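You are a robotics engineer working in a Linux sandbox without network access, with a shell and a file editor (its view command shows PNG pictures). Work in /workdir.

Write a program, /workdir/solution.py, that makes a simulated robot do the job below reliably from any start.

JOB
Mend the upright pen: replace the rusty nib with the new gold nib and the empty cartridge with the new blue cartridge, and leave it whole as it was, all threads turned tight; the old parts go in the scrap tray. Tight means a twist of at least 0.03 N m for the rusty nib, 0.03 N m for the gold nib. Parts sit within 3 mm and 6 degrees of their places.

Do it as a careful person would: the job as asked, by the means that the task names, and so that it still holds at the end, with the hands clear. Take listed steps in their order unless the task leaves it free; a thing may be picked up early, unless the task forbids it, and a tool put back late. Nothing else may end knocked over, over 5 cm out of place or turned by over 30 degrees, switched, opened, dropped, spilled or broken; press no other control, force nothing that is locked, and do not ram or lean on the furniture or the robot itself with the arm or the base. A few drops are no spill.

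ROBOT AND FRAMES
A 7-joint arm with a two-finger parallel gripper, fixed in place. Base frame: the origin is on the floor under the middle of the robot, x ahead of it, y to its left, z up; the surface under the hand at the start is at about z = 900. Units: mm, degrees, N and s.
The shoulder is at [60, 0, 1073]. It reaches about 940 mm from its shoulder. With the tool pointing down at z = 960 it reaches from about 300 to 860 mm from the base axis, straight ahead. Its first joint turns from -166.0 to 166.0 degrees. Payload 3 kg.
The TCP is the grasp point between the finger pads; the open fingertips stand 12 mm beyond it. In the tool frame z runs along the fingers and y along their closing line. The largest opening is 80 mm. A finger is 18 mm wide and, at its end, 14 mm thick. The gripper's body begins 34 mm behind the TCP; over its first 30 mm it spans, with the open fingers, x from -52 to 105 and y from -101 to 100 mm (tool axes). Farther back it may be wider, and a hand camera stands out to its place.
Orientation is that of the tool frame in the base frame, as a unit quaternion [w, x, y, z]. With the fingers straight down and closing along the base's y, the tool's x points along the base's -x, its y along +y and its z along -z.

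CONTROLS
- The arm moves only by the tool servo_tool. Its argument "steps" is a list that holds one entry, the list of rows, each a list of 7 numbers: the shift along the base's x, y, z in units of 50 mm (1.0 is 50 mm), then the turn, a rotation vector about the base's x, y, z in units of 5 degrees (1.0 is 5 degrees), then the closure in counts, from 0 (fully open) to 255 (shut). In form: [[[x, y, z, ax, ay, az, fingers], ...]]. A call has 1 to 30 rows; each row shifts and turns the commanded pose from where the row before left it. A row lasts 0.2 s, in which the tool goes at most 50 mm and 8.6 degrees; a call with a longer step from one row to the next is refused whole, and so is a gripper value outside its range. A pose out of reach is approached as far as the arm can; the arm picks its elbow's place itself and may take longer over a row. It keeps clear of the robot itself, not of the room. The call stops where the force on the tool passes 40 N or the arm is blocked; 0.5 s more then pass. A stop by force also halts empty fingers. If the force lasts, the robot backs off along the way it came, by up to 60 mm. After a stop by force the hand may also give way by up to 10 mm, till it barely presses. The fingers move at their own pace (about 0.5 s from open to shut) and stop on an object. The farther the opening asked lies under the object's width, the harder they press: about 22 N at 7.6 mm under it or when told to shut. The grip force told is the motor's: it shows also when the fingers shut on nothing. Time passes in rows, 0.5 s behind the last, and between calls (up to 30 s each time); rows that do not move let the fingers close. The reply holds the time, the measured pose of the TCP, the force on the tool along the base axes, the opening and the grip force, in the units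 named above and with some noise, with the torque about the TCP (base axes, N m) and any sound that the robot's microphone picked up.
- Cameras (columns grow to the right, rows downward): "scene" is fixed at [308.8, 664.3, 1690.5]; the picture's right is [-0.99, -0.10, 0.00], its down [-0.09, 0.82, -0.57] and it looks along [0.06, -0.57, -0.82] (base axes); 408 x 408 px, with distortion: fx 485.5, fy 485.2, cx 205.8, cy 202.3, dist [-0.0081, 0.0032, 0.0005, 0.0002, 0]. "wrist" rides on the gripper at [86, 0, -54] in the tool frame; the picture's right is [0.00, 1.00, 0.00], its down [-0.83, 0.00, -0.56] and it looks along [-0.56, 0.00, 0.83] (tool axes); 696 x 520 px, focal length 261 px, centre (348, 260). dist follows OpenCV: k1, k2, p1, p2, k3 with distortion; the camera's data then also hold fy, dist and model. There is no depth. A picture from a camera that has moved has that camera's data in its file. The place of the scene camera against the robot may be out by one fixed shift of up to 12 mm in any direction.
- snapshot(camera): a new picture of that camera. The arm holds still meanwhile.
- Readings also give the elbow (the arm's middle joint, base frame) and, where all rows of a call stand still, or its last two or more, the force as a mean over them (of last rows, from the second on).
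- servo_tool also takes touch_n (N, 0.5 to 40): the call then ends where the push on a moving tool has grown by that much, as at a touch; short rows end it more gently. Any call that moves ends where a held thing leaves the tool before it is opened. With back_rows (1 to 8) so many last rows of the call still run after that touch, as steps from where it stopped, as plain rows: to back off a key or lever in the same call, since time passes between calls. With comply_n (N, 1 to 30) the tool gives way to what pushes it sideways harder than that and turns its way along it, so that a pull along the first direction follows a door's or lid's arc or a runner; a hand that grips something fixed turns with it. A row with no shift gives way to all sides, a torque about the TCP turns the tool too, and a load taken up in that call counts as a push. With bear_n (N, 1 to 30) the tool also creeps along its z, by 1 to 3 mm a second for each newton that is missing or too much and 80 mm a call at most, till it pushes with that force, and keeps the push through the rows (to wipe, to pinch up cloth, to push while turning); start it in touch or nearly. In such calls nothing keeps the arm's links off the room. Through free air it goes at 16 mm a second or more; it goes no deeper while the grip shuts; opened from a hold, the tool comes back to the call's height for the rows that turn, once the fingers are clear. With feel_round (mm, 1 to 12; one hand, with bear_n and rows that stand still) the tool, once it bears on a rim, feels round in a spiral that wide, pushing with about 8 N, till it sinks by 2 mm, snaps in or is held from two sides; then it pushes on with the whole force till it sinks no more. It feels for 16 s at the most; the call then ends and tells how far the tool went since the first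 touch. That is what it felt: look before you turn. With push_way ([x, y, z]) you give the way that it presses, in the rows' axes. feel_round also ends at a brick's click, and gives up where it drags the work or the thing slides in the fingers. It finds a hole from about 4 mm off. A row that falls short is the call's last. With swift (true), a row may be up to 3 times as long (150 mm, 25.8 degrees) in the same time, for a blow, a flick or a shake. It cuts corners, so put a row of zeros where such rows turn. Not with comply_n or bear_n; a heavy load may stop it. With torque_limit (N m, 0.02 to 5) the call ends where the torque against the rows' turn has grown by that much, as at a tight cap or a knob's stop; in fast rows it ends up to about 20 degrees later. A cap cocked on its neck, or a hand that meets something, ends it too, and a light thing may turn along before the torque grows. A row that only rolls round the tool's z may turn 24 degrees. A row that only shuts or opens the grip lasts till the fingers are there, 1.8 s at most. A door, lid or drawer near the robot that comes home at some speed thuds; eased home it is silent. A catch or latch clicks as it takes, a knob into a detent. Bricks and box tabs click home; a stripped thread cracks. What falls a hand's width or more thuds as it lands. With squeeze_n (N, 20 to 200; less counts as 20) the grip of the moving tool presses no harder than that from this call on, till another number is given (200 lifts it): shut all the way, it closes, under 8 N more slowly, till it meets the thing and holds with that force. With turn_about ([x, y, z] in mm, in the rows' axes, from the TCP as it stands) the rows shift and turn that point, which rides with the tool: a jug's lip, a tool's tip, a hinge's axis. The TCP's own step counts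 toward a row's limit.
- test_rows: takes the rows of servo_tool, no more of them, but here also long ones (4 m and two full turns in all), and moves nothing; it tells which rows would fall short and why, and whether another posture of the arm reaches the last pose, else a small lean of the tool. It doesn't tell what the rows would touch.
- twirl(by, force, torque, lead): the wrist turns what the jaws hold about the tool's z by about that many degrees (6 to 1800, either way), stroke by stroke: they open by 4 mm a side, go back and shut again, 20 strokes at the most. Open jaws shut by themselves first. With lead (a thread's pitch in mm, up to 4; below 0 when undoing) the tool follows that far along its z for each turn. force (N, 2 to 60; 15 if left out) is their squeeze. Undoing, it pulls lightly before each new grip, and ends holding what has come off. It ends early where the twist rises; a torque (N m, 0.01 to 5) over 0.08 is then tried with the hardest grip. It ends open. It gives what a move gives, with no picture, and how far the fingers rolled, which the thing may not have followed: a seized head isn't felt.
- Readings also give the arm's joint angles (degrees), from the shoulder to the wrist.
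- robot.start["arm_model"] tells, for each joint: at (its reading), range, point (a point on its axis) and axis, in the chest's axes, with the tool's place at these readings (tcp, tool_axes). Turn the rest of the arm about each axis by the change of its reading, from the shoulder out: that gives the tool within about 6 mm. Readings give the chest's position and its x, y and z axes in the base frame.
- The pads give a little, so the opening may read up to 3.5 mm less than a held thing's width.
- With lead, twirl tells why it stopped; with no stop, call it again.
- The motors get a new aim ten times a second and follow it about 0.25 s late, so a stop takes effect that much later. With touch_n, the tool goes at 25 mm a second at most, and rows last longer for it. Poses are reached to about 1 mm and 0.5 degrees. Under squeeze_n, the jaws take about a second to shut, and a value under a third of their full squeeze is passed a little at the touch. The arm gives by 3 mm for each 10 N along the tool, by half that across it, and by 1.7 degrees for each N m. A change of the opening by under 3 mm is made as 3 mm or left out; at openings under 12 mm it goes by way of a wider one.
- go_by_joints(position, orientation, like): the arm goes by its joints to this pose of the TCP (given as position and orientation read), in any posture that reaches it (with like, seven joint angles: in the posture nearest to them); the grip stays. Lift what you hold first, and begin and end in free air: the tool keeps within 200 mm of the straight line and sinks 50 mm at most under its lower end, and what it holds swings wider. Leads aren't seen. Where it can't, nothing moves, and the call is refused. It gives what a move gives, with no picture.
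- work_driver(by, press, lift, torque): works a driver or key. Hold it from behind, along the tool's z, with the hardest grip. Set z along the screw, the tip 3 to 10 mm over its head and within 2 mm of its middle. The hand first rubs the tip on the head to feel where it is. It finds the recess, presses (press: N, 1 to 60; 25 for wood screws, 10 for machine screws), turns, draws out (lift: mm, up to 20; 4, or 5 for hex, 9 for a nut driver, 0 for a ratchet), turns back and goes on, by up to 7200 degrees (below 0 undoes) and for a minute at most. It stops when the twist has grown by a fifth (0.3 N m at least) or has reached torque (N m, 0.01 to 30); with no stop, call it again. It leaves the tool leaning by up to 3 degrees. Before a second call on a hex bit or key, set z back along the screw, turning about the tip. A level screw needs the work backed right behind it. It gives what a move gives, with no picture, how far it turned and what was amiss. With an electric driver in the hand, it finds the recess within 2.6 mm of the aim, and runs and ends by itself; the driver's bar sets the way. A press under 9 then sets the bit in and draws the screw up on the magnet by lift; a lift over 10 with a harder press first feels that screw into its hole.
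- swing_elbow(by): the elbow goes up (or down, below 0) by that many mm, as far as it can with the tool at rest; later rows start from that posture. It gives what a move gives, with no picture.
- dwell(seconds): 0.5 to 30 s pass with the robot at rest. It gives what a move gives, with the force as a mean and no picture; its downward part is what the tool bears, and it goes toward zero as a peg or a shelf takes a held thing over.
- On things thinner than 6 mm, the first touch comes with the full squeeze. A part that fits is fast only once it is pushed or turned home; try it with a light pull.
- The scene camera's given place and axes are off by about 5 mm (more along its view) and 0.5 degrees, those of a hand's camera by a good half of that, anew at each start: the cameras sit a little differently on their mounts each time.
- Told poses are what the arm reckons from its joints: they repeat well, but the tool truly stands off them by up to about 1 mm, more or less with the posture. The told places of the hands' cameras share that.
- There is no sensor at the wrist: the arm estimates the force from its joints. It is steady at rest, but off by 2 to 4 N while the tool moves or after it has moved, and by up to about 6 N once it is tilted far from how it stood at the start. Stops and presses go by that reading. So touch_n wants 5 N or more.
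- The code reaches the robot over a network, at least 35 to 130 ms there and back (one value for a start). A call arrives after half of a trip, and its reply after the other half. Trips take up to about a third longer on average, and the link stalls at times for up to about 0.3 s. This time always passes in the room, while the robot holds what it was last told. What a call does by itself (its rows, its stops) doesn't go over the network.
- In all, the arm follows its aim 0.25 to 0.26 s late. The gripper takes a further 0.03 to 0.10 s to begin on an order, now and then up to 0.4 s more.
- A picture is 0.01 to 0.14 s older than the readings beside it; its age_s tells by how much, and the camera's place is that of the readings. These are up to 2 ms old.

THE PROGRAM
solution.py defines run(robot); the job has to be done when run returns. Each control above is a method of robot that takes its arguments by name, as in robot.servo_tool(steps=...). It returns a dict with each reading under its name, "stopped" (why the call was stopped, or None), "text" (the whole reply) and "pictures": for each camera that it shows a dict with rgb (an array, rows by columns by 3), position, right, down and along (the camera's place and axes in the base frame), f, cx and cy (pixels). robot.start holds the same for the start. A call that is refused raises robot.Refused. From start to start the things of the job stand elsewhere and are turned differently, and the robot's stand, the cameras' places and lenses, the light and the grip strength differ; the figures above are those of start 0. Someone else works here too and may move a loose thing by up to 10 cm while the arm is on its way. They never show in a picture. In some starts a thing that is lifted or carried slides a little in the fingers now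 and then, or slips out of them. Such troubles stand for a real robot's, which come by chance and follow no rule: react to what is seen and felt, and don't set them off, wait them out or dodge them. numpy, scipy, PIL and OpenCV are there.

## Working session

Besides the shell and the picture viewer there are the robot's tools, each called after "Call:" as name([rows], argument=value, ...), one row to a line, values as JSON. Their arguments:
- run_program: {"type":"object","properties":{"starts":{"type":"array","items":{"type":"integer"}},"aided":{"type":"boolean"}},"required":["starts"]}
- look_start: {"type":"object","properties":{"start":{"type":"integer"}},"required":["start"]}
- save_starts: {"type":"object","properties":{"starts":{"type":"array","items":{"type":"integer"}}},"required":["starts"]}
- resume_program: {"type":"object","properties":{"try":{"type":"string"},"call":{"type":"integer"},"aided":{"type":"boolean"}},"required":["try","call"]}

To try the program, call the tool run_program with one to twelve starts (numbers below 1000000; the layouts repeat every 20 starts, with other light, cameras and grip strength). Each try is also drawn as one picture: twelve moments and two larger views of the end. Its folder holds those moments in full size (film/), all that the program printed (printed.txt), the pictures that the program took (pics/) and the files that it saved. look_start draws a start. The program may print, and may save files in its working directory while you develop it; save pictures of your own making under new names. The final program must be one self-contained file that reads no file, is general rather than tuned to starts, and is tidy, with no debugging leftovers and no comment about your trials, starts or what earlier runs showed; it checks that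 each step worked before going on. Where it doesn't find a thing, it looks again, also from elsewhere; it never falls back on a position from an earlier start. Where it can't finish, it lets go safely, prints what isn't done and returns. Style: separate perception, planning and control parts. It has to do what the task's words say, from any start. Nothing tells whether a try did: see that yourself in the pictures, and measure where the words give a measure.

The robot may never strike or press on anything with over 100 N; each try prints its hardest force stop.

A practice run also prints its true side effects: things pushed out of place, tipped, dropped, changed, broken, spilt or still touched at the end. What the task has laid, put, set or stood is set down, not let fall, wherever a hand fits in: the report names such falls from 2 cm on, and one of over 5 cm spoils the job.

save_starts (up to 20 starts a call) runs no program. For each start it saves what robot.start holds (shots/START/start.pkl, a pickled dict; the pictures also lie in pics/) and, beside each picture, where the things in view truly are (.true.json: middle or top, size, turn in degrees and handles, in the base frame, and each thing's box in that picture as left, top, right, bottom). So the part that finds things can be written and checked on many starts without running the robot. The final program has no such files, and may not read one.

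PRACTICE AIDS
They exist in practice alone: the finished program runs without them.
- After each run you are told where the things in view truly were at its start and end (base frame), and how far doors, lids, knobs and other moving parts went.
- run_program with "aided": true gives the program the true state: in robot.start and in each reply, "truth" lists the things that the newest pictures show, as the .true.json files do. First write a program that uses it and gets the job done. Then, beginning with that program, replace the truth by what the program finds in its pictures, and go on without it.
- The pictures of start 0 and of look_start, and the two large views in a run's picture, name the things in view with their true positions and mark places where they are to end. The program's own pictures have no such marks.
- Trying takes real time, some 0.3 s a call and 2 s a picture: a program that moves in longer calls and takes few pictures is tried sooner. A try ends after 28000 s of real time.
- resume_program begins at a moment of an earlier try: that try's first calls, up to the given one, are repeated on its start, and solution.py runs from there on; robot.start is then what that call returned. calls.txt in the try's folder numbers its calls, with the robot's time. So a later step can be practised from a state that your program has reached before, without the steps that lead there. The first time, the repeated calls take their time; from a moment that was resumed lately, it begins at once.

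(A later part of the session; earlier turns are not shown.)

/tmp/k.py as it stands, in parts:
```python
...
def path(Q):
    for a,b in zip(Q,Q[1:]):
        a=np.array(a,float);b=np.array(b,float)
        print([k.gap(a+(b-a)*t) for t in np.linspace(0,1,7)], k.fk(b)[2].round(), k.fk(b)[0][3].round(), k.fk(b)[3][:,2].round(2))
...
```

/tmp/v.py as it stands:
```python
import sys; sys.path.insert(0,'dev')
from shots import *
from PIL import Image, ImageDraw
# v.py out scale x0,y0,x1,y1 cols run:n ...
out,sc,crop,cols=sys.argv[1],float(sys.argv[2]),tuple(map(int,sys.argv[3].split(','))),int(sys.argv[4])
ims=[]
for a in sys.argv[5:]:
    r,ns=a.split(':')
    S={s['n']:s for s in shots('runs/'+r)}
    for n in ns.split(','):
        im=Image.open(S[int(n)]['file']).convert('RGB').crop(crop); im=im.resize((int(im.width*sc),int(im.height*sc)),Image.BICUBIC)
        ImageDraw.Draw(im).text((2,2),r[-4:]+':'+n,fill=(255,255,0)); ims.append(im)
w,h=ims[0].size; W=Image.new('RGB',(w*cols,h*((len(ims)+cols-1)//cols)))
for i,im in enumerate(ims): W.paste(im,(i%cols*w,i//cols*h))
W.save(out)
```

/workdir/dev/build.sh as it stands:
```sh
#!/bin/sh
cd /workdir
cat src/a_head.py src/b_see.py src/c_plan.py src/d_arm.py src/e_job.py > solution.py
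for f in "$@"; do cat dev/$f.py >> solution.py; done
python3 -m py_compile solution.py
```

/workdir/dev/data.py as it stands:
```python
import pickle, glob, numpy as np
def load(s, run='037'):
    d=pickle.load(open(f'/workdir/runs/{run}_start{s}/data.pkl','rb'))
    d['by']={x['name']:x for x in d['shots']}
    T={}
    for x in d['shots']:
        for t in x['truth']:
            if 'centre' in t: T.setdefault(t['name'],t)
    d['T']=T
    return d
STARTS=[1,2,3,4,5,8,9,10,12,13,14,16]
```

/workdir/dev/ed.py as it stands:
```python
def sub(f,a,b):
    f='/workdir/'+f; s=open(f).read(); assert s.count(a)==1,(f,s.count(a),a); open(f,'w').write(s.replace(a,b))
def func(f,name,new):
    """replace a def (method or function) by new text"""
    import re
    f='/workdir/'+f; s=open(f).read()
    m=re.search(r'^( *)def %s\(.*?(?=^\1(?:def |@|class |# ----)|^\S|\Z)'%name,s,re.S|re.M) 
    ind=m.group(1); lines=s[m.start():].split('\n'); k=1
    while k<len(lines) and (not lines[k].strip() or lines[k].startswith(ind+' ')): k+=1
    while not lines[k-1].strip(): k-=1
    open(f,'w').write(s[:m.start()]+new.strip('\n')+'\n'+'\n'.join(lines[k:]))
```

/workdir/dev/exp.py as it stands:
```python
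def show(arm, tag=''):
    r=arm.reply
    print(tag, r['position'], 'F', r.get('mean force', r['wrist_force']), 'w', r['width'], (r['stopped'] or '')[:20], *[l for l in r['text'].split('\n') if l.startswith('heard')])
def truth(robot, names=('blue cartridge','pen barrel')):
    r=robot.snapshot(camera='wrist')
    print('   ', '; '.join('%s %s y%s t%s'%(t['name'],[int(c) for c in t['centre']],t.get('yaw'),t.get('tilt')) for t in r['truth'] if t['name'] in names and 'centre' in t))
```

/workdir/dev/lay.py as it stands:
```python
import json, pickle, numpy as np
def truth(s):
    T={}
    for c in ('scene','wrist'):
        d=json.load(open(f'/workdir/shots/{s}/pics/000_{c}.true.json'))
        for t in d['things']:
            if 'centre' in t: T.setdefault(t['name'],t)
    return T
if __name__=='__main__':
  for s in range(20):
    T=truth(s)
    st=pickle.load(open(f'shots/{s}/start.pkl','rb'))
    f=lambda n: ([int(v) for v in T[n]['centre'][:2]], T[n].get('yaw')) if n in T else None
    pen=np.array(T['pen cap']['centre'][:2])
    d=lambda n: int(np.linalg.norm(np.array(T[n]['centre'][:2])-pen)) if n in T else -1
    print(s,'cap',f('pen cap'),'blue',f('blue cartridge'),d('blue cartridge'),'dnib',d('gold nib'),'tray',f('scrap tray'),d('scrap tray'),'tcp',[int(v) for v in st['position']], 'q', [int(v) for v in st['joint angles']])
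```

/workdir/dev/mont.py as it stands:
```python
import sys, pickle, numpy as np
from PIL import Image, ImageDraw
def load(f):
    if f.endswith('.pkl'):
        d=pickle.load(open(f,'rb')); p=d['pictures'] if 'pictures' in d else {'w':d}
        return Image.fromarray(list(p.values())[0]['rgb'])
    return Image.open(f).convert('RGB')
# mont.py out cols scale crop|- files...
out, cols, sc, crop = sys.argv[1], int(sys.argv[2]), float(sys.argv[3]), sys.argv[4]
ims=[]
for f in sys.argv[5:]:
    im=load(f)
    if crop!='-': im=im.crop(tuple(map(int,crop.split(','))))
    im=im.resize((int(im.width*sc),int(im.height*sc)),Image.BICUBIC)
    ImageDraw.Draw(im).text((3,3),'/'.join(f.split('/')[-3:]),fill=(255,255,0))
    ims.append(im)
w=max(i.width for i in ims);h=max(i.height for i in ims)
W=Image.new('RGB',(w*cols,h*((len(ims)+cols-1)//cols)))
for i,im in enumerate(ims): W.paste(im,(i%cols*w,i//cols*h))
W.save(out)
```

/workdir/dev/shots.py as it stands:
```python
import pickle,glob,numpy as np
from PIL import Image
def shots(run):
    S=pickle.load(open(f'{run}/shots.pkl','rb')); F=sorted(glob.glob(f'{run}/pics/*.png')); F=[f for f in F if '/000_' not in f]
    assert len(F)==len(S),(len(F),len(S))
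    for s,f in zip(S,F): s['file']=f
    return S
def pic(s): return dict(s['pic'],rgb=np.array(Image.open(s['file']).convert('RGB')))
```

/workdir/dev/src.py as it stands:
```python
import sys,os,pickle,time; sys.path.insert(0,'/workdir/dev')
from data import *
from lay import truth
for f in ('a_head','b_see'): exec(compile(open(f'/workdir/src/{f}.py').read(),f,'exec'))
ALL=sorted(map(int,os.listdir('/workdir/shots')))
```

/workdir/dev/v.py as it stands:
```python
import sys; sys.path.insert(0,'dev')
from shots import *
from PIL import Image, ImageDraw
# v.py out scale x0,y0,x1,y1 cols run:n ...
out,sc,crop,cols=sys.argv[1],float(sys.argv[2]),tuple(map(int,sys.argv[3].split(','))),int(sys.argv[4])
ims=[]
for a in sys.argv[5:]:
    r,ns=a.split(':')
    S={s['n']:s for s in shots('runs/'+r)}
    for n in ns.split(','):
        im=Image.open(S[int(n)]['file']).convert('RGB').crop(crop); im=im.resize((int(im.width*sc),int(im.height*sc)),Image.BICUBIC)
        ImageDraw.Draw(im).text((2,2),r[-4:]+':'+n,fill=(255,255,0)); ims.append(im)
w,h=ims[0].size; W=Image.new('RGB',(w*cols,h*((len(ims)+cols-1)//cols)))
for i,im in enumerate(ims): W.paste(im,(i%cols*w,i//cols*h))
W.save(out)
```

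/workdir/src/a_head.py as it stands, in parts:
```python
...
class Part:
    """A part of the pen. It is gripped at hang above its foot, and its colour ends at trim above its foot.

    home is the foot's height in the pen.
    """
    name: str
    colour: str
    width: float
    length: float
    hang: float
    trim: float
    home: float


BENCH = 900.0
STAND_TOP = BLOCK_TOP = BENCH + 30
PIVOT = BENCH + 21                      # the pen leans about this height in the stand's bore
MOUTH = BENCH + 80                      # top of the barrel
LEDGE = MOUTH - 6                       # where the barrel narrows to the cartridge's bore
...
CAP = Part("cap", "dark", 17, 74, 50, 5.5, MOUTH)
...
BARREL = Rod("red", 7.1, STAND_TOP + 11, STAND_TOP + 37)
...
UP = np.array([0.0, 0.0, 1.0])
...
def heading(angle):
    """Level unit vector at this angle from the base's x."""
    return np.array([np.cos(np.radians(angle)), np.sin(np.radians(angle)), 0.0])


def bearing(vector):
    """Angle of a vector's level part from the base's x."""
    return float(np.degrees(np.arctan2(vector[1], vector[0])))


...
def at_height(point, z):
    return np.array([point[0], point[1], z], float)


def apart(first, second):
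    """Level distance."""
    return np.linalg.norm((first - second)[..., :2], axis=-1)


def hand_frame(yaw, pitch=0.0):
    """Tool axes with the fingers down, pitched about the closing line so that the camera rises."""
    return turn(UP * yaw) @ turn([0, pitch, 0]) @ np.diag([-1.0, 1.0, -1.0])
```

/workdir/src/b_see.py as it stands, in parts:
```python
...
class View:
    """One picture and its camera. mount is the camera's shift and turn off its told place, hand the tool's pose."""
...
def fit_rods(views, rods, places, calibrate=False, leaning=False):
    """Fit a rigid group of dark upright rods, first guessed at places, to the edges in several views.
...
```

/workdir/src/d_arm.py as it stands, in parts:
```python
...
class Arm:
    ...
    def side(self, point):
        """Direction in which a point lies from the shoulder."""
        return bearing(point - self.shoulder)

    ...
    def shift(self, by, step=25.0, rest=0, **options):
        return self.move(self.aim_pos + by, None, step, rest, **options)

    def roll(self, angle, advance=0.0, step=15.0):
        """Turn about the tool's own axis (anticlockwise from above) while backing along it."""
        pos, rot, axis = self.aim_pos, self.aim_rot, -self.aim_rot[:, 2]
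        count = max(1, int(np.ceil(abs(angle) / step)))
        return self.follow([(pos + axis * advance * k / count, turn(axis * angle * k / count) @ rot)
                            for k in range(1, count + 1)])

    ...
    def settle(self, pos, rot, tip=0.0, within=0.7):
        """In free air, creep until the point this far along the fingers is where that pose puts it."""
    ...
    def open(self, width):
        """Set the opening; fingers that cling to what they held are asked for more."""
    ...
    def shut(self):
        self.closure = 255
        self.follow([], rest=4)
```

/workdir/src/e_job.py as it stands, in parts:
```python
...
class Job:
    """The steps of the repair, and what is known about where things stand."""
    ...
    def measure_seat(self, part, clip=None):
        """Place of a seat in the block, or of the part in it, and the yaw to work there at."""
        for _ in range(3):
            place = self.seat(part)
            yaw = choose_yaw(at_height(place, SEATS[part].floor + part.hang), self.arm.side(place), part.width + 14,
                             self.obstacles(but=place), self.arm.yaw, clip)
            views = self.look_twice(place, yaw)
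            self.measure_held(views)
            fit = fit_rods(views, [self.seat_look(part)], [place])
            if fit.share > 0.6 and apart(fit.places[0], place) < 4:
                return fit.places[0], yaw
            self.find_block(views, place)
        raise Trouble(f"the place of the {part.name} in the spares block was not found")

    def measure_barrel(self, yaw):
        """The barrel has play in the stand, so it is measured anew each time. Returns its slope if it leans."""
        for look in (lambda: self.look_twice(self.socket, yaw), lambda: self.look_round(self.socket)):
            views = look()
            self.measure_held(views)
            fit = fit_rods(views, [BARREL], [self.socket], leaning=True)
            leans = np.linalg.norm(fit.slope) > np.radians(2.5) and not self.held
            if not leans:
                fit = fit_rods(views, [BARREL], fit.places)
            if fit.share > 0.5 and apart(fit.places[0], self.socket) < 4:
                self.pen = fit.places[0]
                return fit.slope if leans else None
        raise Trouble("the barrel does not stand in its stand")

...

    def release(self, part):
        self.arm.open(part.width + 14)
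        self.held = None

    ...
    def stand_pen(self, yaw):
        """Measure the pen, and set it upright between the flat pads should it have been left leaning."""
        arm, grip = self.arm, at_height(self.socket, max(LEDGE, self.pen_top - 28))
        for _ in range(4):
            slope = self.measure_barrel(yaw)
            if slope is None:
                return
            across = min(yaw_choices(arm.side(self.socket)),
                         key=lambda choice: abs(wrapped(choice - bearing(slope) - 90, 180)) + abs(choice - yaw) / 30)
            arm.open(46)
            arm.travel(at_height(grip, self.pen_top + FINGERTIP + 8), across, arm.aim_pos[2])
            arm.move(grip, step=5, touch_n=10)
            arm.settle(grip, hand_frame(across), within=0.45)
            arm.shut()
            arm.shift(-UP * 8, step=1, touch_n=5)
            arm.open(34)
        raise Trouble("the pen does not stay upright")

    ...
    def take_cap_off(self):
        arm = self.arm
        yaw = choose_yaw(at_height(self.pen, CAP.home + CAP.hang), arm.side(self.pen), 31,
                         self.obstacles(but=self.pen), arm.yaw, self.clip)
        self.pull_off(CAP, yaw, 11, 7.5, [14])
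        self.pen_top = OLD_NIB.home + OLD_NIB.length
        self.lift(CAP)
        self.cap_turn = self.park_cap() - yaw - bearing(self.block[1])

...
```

View /tmp/a.png

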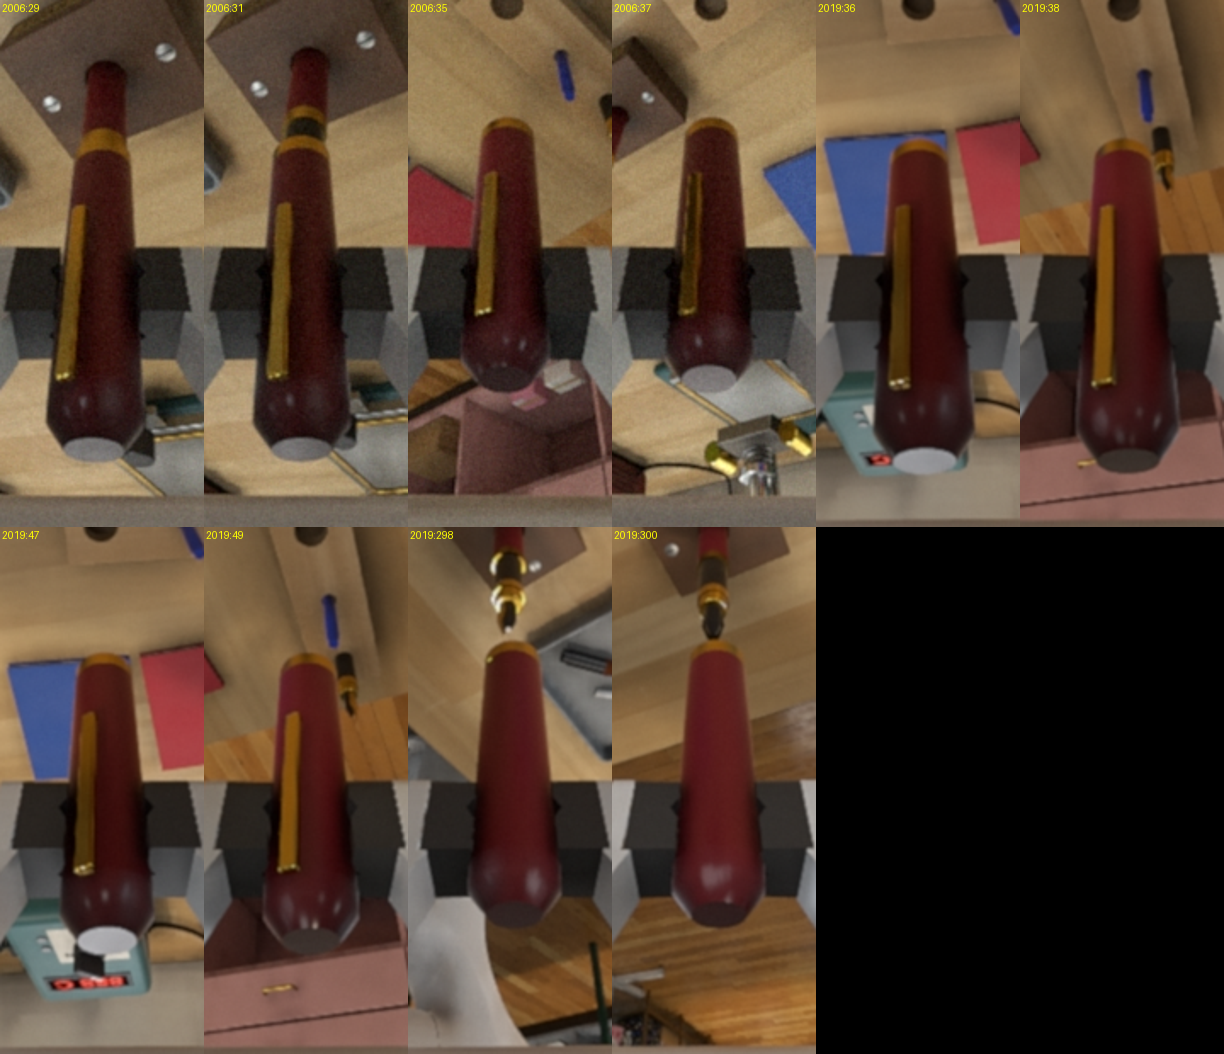

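```bash
cd /workdir && awk '/^> unscrew/,/> grip/' runs/056_start2006/trace.txt | cut -c1-170; python3 dev/v.py /tmp/a.png 0.9 0,0,696,520 2 056_start2006:$(awk '/^> unscrew/,/> grip/' runs/056_start2006/trace.txt | grep -oP "#\K\d+(?= snap)" | head -2| paste -sd,); grep -n "heard" runs/056_start2006/trace.txt | cut -c1-150
```

```text
> unscrew_old_nib
  > stand_pen -50.90
    > measure_barrel -50.90
      #41 servo t 75.3 [419.7, 161.2, 1068.4] F [-0.84, 1.14, -1.37] w 31.1
      #42 snap [419.7, 161.2, 1068.4] 
      #43 servo t 79.0 [419.6, 161.2, 1067.9] F [-1.32, -0.18, -1.45] w 31.1
      #44 snap [419.6, 161.2, 1067.9] 
      < fit_rods Fit[[419.2, 160.8, 0.0]] lean 2.6 share 0.88
    < measure_barrel [0.0, -0.0, 0.0]
    #45 servo t 80.2 [419.6, 161.2, 1067.9] F [-1.35, -0.21, -1.46] w 46.2
    #46 servo t 84.2 [419.7, 160.9, 1060.3] F [-0.4, 1.3, -0.5] w 46.2
    #47 servo t 86.8 [420.0, 160.9, 1012.3] F [-0.5, 0.7, -0.4] w 46.2
    #48 servo t 88.4 [420.0, 160.9, 1012.4] F [-0.44, 0.8, -0.37] w 11.6
    #49 servo t 89.6 [420.3, 160.9, 1012.4] F [-0.4, 0.6, -0.1] w 11.6 stopped in row 3: the force on the tool changed by as much a
    #50 servo t 90.8 [420.3, 160.9, 1012.3] F [-0.49, 0.75, -0.58] w 33.8
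    > measure_barrel -50.90
      #51 servo t 93.2 [419.3, 160.9, 1067.8] F [-0.31, 0.1, -1.22] w 33.8
      #52 snap [419.3, 160.9, 1067.8] 
      #53 servo t 96.8 [419.0, 161.0, 1067.9] F [-0.24, 0.62, -0.62] w 33.8
      #54 snap [419.0, 161.0, 1067.9] 
      < fit_rods Fit[[419.5, 161.5, 0.0]] lean 2.6 share 0.86
    < measure_barrel [0.0, -0.0, 0.0]
    #55 servo t 98.1 [419.0, 161.0, 1067.9] F [-0.41, 0.6, -0.73] w 45.6
    #56 servo t 101.9 [418.6, 161.0, 1059.6] F [0.5, 1.2, -0.2] w 45.6
    #57 servo t 104.5 [419.2, 161.1, 1011.5] F [-1.4, 0.0, 0.2] w 45.6
    #58 servo t 105.5 [419.2, 161.1, 1011.6] F [-1.2, -0.1, 0.2] w 45.6
    #59 servo t 106.5 [419.0, 161.3, 1012.8] F [-1.8, -0.1, -1.0] w 45.6
    #60 servo t 107.4 [420.5, 160.3, 1011.8] F [-1.2, 0.7, -0.5] w 45.6
    #61 servo t 108.4 [419.0, 161.2, 1011.7] F [-0.4, -0.1, -0.7] w 45.6
    #62 servo t 109.4 [420.2, 161.4, 1012.8] F [-0.8, -0.4, -1.6] w 45.6
    #63 servo t 110.3 [420.4, 160.5, 1011.8] F [-0.6, 0.3, -0.9] w 45.6
    #64 servo t 111.9 [420.5, 160.4, 1012.1] F [-0.12, -0.27, -0.46] w 11.9
    #65 servo t 113.2 [420.8, 160.4, 1012.1] F [-0.7, -0.4, -0.2] w 11.9 stopped in row 4: the force on the tool changed by as much a
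    #66 servo t 114.4 [420.3, 160.8, 1011.8] F [-0.46, 0.21, -1.13] w 34.0
    > measure_barrel -50.90
      #67 servo t 116.8 [419.3, 161.4, 1068.3] F [-0.48, 0.31, -1.7] w 34.0
      #68 snap [419.3, 161.4, 1068.3] 
      #69 servo t 120.5 [419.2, 161.0, 1067.9] F [-0.24, 0.54, -0.99] w 34.0
      #70 snap [419.2, 161.0, 1067.9] 
      < fit_rods Fit[[419.9, 160.9, 0.0]] lean 1.1 share 0.95
      < fit_rods Fit[[420.1, 161.1, 0.0]] lean 0.0 share 0.95
  > grip rusty nib [420.1, 161.1, 1008.5] -50.90
51:    #30 servo t 54.2 [425.1, 170.2, 1042.7] F [-4.1, -5.3, -3.5] w 15.9 heard: pop
```

View /tmp/a.png

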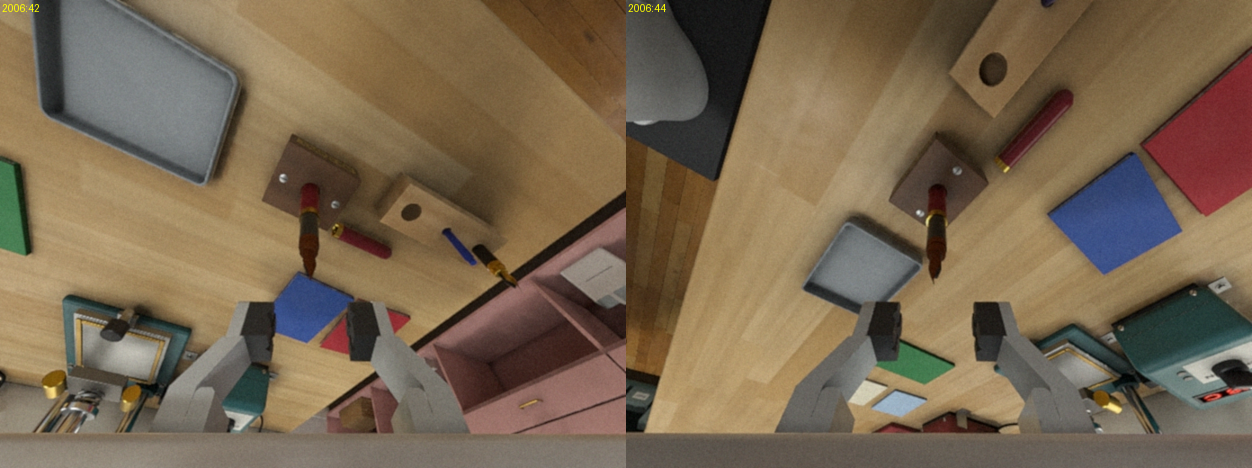

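```bash
cd /workdir && cat > dev/e4.py <<'EOF'
def run(robot):
    job=Job(robot); arm=job.arm; arm.closure=255; N=('pen cap','spares block')
    show(arm); truth(robot,N)
    arm.open(31); show(arm); truth(robot,N)
    for k in range(3):
        arm.shift(UP*8,step=4); show(arm); truth(robot,N)
EOF
dev/build.sh exp e4
```

```text
(no output)
```

Call:
resume_program(try="056_start2006", call=39, aided=true)

```text
start 2006: the program ran to its end; ended at 75 s after 9 calls; force stops 0; side effects: pen cap is still touched; picture: runs/057_start2006/film.png
truly, at the start (base frame, mm): blue cartridge middle [393.0, 298.0, 941.0], turned -90.0 degrees; gold nib middle [392.0, 343.0, 957.0], turned -90.0 degrees; pen cap middle [419.0, 160.0, 1017.0], turned -90.0 degrees; scrap tray top [420.0, 10.0, 904.0], turned -90.0 degrees; hot foil press lever middle [793.0, -77.0, 1222.0], turned to -0.0 degrees (shut 0.0, open 65.0); blank jotter middle [600.0, -135.0, 903.0], turned -91.0 degrees; scrap tray middle [420.0, 10.0, 909.0], turned -90.0 degrees; padded envelope middle [575.0, -295.0, 903.0], turned -88.0 degrees; hot foil press ram middle [805.0, 30.0, 1086.0], slid to -0.0 (shut 0.0, open 36.0); padded envelope middle [675.0, -295.0, 903.0], turned -87.0 degrees; pen barrel middle [420.0, 160.0, 943.0], turned -90.0 degrees; hot foil press die middle [805.0, 30.0, 969.0], slid to -0.0 (shut 0.0, open 18.0)
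truly, at the end (base frame, mm): blue cartridge middle [393.0, 298.0, 941.0], turned -90.0 degrees; gold nib middle [392.0, 343.0, 957.0], turned -90.0 degrees; pen cap middle [392.0, 253.0, 967.0], turned -102.0 degrees; scrap tray top [420.0, 10.0, 904.0], turned -90.0 degrees; spares block middle [393.0, 298.0, 915.0], turned -90.0 degrees; pen barrel middle [420.0, 160.0, 943.0], turned -96.0 degrees; blank jotter middle [600.0, 245.0, 903.0], turned -94.0 degrees; blank jotter middle [600.0, 350.0, 903.0], turned -87.0 degrees; scrap tray middle [420.0, 10.0, 909.0], turned -90.0 degrees; maker bench drawer one middle [447.0, 135.0, 750.0], slid to 0.0 (shut 0.0, open 331.0); maker bench drawer two middle [447.0, 135.0, 604.0], slid to 0.0 (shut 0.0, open 331.0)
truly, parts that move: hot foil press lever turns from 0 (shut) to 65 (open) degrees: -0 at the start, -0 to -0 on the way, -0 at the end; hot foil press ram slides from 0 (shut) to 36 (open) mm: -0 at the start, -0 to -0 on the way, -0 at the end; hot foil press die slides from 0 (shut) to 18 (open) mm: -0 at the start, -0 to -0 on the way, -0 at the end; maker bench drawer one slides from 0 (shut) to 331 (open) mm: 0 at the start, 0 to 0 on the way, 0 at the end; hot foil press power switch turns from -45 (shut) to 45 (open) degrees: -45 at the start, -45 to -45 on the way, -45 at the end; hot foil press table slides from 0 (shut) to 130 (open) mm: 0 at the start, 0 to 0 on the way, 0 at the end; maker bench drawer two slides from 0 (shut) to 331 (open) mm: 0 at the start, 0 to 0 on the way, 0 at the end
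 [393.1, 253.7, 978.6] F [-0.5, 0.5, 1.0] w 16.2 stopped in row 13: t
    pen cap [392, 254, 955] y-102.0 t0; spares block [393, 298, 915] y-90.0 t0
 [393.1, 253.7, 978.6] F [-0.17, 0.54, -0.33] w 31.1 
    pen cap [390, 250, 956] y-102.0 t6; spares block [393, 298, 915] y-90.0 t0
 [393.1, 253.4, 986.5] F [-0.3, 0.6, -3.3] w 31.1 
    pen cap [389, 250, 964] y-102.0 t5; spares block [393, 298, 915] y-90.0 t0
 [392.9, 253.4, 994.7] F [-0.9, 0.6, -2.3] w 31.1 
    pen cap [391, 253, 967] y-102.0 t15; spares block [393, 298, 915] y-90.0 t0
 [392.9, 253.6, 1002.6] F [-0.2, 0.4, -2.5] w 31.1 
    pen cap [392, 253, 967] y-102.0 t15; spares block [393, 298, 915] y-90.0 t0
```

```bash
cd /workdir && python3 dev/mont.py /tmp/a.png 5 1.4 258,190,438,500 $(ls runs/057_start2006/pics/*wrist.png | tail -5)
```

```text
(no output)
```

View /tmp/a.png

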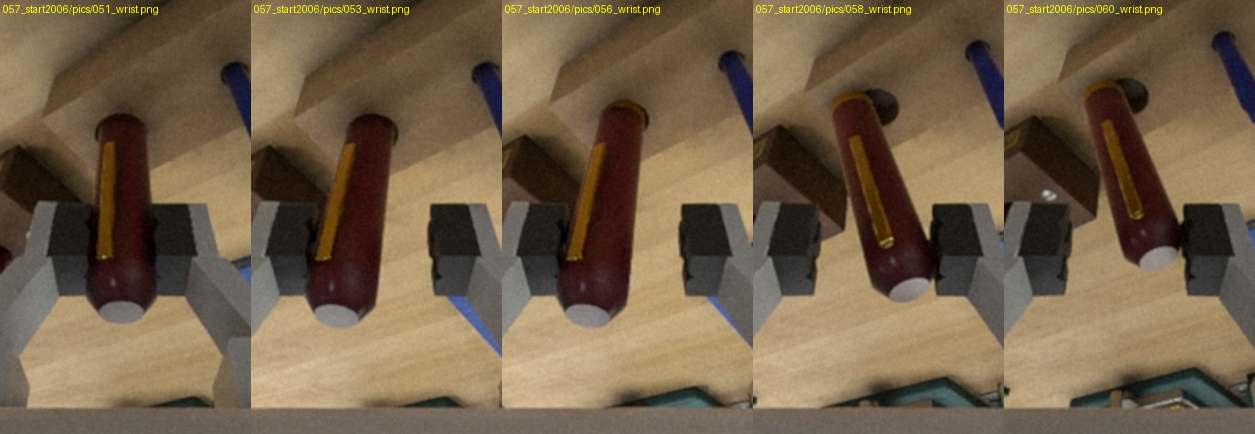

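```bash
cd /workdir && cat > dev/e4.py <<'EOF'
def run(robot):
    job=Job(robot); arm=job.arm; arm.closure=255; rng=np.random.default_rng(1)
    def st(tag):
        t={x['name']:x for x in robot.snapshot(camera='wrist')['truth'] if 'centre' in x}
        c,b=t['pen cap'],t['spares block']; hole=np.array(b['centre'],float)+heading(b['yaw'])*45
        top=hole+(np.array(c['centre'])-hole)*1.6; d=(top-arm.pos)@arm.rot
        print(tag,'w%.1f'%arm.width,'cap z%d t%d dx%.0f dy%.0f'%(c['centre'][2],c['tilt'],d[0],d[1]),'blk',[int(v) for v in b['centre'][:2]],int(b['yaw']),end=' | ')
        return c,hole,d
    k=0; yaw=arm.yaw
    for n in range(22):
        arm.open(31); c,hole,d=st('\n%d open'%n)
        if abs(d[1])>3.5 and c['tilt']>=3:
            s=k%4; k+=1
            if s==0:
                arm.open(45); st('45'); arm.open(60); st('60')
            if s==1:
                arm.shift(-UP*10,step=3,touch_n=20); st('down'); arm.open(40); st('40')
            if s==2:
                arm.roll(25); st('roll'); arm.roll(-50); st('roll'); arm.roll(25)
            if s==3:
                arm.shift(arm.rot[:,0]*12,step=4); st('x+'); arm.shift(-arm.rot[:,0]*24,step=4); st('x-')
            c,hole,d=st('end')
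        arm.open(31)
        arm.settle(at_height(hole,978+rng.uniform(0,4)),hand_frame(yaw+rng.uniform(-12,12))); arm.shut(); print('grip z%.0f w%.1f'%(arm.pos[2],arm.width),end='')
EOF
dev/build.sh exp e4
```

```text
(no output)
```

Call:
resume_program(try="056_start2006", call=39, aided=true)

```text
start 2006: the program ran to its end; ended at 186 s after 119 calls; force stops 0; side effects: pen cap is still touched; picture: runs/058_start2006/film.png
truly, at the start (base frame, mm): blue cartridge middle [393.0, 298.0, 941.0], turned -90.0 degrees; gold nib middle [392.0, 343.0, 957.0], turned -90.0 degrees; pen cap middle [419.0, 160.0, 1017.0], turned -90.0 degrees; scrap tray top [420.0, 10.0, 904.0], turned -90.0 degrees; hot foil press lever middle [793.0, -77.0, 1222.0], turned to -0.0 degrees (shut 0.0, open 65.0); blank jotter middle [600.0, -135.0, 903.0], turned -91.0 degrees; scrap tray middle [420.0, 10.0, 909.0], turned -90.0 degrees; padded envelope middle [575.0, -295.0, 903.0], turned -88.0 degrees; hot foil press ram middle [805.0, 30.0, 1086.0], slid to -0.0 (shut 0.0, open 36.0); padded envelope middle [675.0, -295.0, 903.0], turned -87.0 degrees; pen barrel middle [420.0, 160.0, 943.0], turned -90.0 degrees; hot foil press die middle [805.0, 30.0, 969.0], slid to -0.0 (shut 0.0, open 18.0)
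truly, at the end (base frame, mm): blue cartridge middle [393.0, 298.0, 941.0], turned -90.0 degrees; gold nib middle [392.0, 343.0, 957.0], turned -90.0 degrees; pen cap middle [392.0, 253.0, 955.0], turned -99.0 degrees; scrap tray top [420.0, 10.0, 904.0], turned -90.0 degrees; spares block middle [393.0, 298.0, 915.0], turned -90.0 degrees; pen barrel middle [420.0, 160.0, 943.0], turned -96.0 degrees; blank jotter middle [600.0, 245.0, 903.0], turned -94.0 degrees; blank jotter middle [600.0, 350.0, 903.0], turned -87.0 degrees; scrap tray middle [420.0, 10.0, 909.0], turned -90.0 degrees; maker bench drawer one middle [447.0, 135.0, 750.0], slid to 0.0 (shut 0.0, open 331.0); maker bench drawer two middle [447.0, 135.0, 604.0], slid to 0.0 (shut 0.0, open 331.0); blank jotter middle [600.0, -135.0, 903.0], turned -91.0 degrees
truly, parts that move: hot foil press lever turns from 0 (shut) to 65 (open) degrees: -0 at the start, -0 to -0 on the way, -0 at the end; hot foil press ram slides from 0 (shut) to 36 (open) mm: -0 at the start, -0 to -0 on the way, -0 at the end; hot foil press die slides from 0 (shut) to 18 (open) mm: -0 at the start, -0 to -0 on the way, -0 at the end; maker bench drawer one slides from 0 (shut) to 331 (open) mm: 0 at the start, 0 to 0 on the way, 0 at the end; maker bench drawer two slides from 0 (shut) to 331 (open) mm: 0 at the start, 0 to 0 on the way, 0 at the end

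0 open w31.1 cap z956 t6 dx1 dy-7 blk [393, 298] -90 | 45 w45.1 cap z955 t3 dx3 dy1 blk [393, 298] -90 | 60 w60.2 cap z955 t2 dx3 dy1 blk [393, 298] -90 | end w60.2 cap z955 t2 dx1 dy-4 blk [393, 298] -90 | grip z980 w17.3
1 open w31.3 cap z955 t0 dx2 dy1 blk [393, 298] -90 | grip z979 w17.3
2 open w31.1 cap z955 t0 dx1 dy-1 blk [393, 298] -90 | grip z979 w17.3
3 open w31.3 cap z955 t0 dx2 dy-1 blk [393, 298] -90 | grip z981 w17.3
4 open w31.3 cap z955 t0 dx1 dy-1 blk [393, 298] -90 | grip z980 w17.3
5 open w31.3 cap z955 t0 dx1 dy-1 blk [393, 298] -90 | grip z981 w17.3
6 open w31.3 cap z955 t0 dx2 dy1 blk [393, 298] -90 | grip z980 w17.3
7 open w31.3 cap z955 t0 dx1 dy-1 blk [393, 298] -90 | grip z980 w17.3
8 open w31.3 cap z955 t0 dx2 dy0 blk [393, 298] -90 | grip z979 w17.3
9 open w31.3 cap z955 t0 dx1 dy-1 blk [393, 298] -90 | grip z979 w17.3
10 open w31.3 cap z955 t0 dx2 dy0 blk [393, 298] -90 | grip z980 w17.0
11 open w31.1 cap z955 t0 dx2 dy0 blk [393, 298] -90 | grip z980 w17.0
12 open w31.1 cap z955 t0 dx2 dy-1 blk [393, 298] -90 | grip z981 w17.0
13 open w31.1 cap z955 t0 dx2 dy-1 blk [393, 298] -90 | grip z980 w17.0
14 open w31.1 cap z955 t0 dx1 dy-1 blk [393, 298] -90 | grip z979 w17.0
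15 open w31.1 cap z955 t0 dx1 dy-1 blk [393, 298] -90 | grip z980 w17.3
16 open w31.3 cap z955 t0 dx1 dy-1 blk [393, 298] -90 | grip z980 w17.3
17 open w31.3 cap z955 t0 dx2 dy-1 blk [393, 298] -90 | grip z980 w17.0
18 open w31.1 cap z955 t0 dx2 dy-0 blk [393, 298] -90 | grip z978 w16.2
19 open w31.3 cap z955 t0 dx3 dy1 blk [393, 298] -90 | grip z979 w17.3
20 open w31.3 cap z955 t0 dx1 dy-1 blk [393, 298] -90 | grip z980 w17.3
21 open w31.3 cap z955 t0 dx2 dy1 blk [393, 298] -90 | grip z980 w17.0
```

```bash
cd /workdir && cat runs/058_start2006/printed.txt
```

```text
0 open w31.1 cap z956 t6 dx1 dy-7 blk [393, 298] -90 | 45 w45.1 cap z955 t3 dx3 dy1 blk [393, 298] -90 | 60 w60.2 cap z955 t2 dx3 dy1 blk [393, 298] -90 | end w60.2 cap z955 t2 dx1 dy-4 blk [393, 298] -90 | grip z980 w17.3
1 open w31.3 cap z955 t0 dx2 dy1 blk [393, 298] -90 | grip z979 w17.3
2 open w31.1 cap z955 t0 dx1 dy-1 blk [393, 298] -90 | grip z979 w17.3
3 open w31.3 cap z955 t0 dx2 dy-1 blk [393, 298] -90 | grip z981 w17.3
4 open w31.3 cap z955 t0 dx1 dy-1 blk [393, 298] -90 | grip z980 w17.3
5 open w31.3 cap z955 t0 dx1 dy-1 blk [393, 298] -90 | grip z981 w17.3
6 open w31.3 cap z955 t0 dx2 dy1 blk [393, 298] -90 | grip z980 w17.3
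7 open w31.3 cap z955 t0 dx1 dy-1 blk [393, 298] -90 | grip z980 w17.3
8 open w31.3 cap z955 t0 dx2 dy0 blk [393, 298] -90 | grip z979 w17.3
9 open w31.3 cap z955 t0 dx1 dy-1 blk [393, 298] -90 | grip z979 w17.3
10 open w31.3 cap z955 t0 dx2 dy0 blk [393, 298] -90 | grip z980 w17.0
11 open w31.1 cap z955 t0 dx2 dy0 blk [393, 298] -90 | grip z980 w17.0
12 open w31.1 cap z955 t0 dx2 dy-1 blk [393, 298] -90 | grip z981 w17.0
13 open w31.1 cap z955 t0 dx2 dy-1 blk [393, 298] -90 | grip z980 w17.0
14 open w31.1 cap z955 t0 dx1 dy-1 blk [393, 298] -90 | grip z979 w17.0
15 open w31.1 cap z955 t0 dx1 dy-1 blk [393, 298] -90 | grip z980 w17.3
16 open w31.3 cap z955 t0 dx1 dy-1 blk [393, 298] -90 | grip z980 w17.3
17 open w31.3 cap z955 t0 dx2 dy-1 blk [393, 298] -90 | grip z980 w17.0
18 open w31.1 cap z955 t0 dx2 dy-0 blk [393, 298] -90 | grip z978 w16.2
19 open w31.3 cap z955 t0 dx3 dy1 blk [393, 298] -90 | grip z979 w17.3
20 open w31.3 cap z955 t0 dx1 dy-1 blk [393, 298] -90 | grip z980 w17.3
21 open w31.3 cap z955 t0 dx2 dy1 blk [393, 298] -90 | grip z980 w17.0
```

```bash
cd /workdir && cat > /tmp/t.py <<'EOF'
import sys,re,glob; sys.path.insert(0,'dev')
from shots import *
from src import *
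R=[]
for r in sorted(glob.glob('runs/052_*')+glob.glob('runs/056_*')):
    T=open(r+'/trace.txt').read(); S={s['n']:s for s in shots(r)}
    sock=np.array(eval(re.search(r'< fit_rods (?:Fit|\[)\[(\[.*?\])',T).group(1))); out=[]
    for m in re.finditer(r'> measure_barrel.*?< fit_rods',T,re.S):
        ns=[int(n) for n in re.findall(r'#(\d+) snap',m.group(0))]
        V=[View(pic(S[n]),S[n]['mount']) for n in ns]
        t={x['name']:x for x in S[ns[-1]]['truth'] or [] if 'centre' in x}.get('pen barrel',{})
        f=fit_rods(V,[BARREL],[sock],leaning=True)
        R.append((t.get('tilt',-1),np.degrees(np.linalg.norm(f.slope)),*[apart(f.places[0]+f.slope*(z-BARREL.low),sock) for z in (980,1010)]))
R=np.array(R)
for t in sorted(set(R[:,0])):
    v=R[R[:,0]==t]; v=v[np.argsort(v[:,3])]; print('tilt',t,len(v),' '.join('%.1f/%.1f/%.1f'%tuple(x[1:]) for x in v[-12:]))
EOF
python3 /tmp/t.py
```

```text
tilt -1.0 40 1.0/1.0/1.5 1.1/1.1/1.5 1.5/1.0/1.6 1.7/1.2/2.1 2.0/1.2/2.2 2.2/1.2/2.3 2.5/1.2/2.5 2.6/1.5/2.8 3.8/3.5/5.4 3.9/3.7/5.7 4.0/4.1/6.2 4.0/4.3/6.4
tilt 0.0 75 0.6/1.2/1.5 1.3/0.9/1.5 0.9/1.0/1.5 1.4/0.9/1.6 1.6/0.8/1.6 1.2/1.1/1.7 1.7/1.0/1.8 1.3/1.2/1.9 1.4/1.4/2.1 1.8/1.2/2.2 1.8/1.3/2.2 1.6/1.5/2.4
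tilt 1.0 2 1.6/1.2/1.9 2.3/2.1/3.3
tilt 3.0 3 3.5/3.3/5.1 3.7/3.2/5.2 4.1/3.5/5.6
tilt 4.0 2 4.2/4.2/6.4 7.6/5.8/9.8
tilt 5.0 9 4.2/4.4/6.6 4.4/4.6/6.9 3.9/4.9/6.9 4.6/4.7/7.1 4.4/5.0/7.2 4.5/4.9/7.3 5.2/4.9/7.6 4.9/5.1/7.7 9.1/7.3/12.0
```

```bash
cd /workdir && python3 - <<'EOF'
import sys; sys.path.insert(0,'dev')
from ed import *
J='src/e_job.py'
sub(J,'''            leans = np.linalg.norm(fit.slope) > np.radians(2.5) and not self.held
''','''            lean = fit.places[0] + fit.slope * (MOUTH - BARREL.low) - self.socket
            leans = np.linalg.norm(lean) > 2.4 and not self.held
''')
sub(J,'return fit.slope if leans else None','return lean if leans else None')
sub(J,'Returns its slope if it leans.','If it leans, returns which way.')
sub(J,'''            slope = self.measure_barrel(yaw)
            if slope is None:''','''            lean = self.measure_barrel(yaw)
            if lean is None:''')
sub(J,'bearing(slope) - 90','bearing(lean) - 90')
sub(J,'''    def release(self, part):
        self.arm.open(part.width + 14)''','''    def release(self, part):
        self.arm.open(part.opening)''')
sub(J,'self.arm.side(place), part.width + 14,','self.arm.side(place), part.opening,')
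sub(J,'arm.side(self.pen), 31,','arm.side(self.pen), CAP.opening,')
sub(J,'arm.open(34)\n        raise','arm.open(46)\n        raise')
sub('src/a_head.py','''    home: float
''','''    home: float

    @property
    def opening(self):
        """Opening that lets go of it; the thin-walled cap tends to cling to a pad."""
        return self.width + (30 if self is CAP else 14)
''')
EOF
dev/build.sh trace
```

```text
(no output)
```

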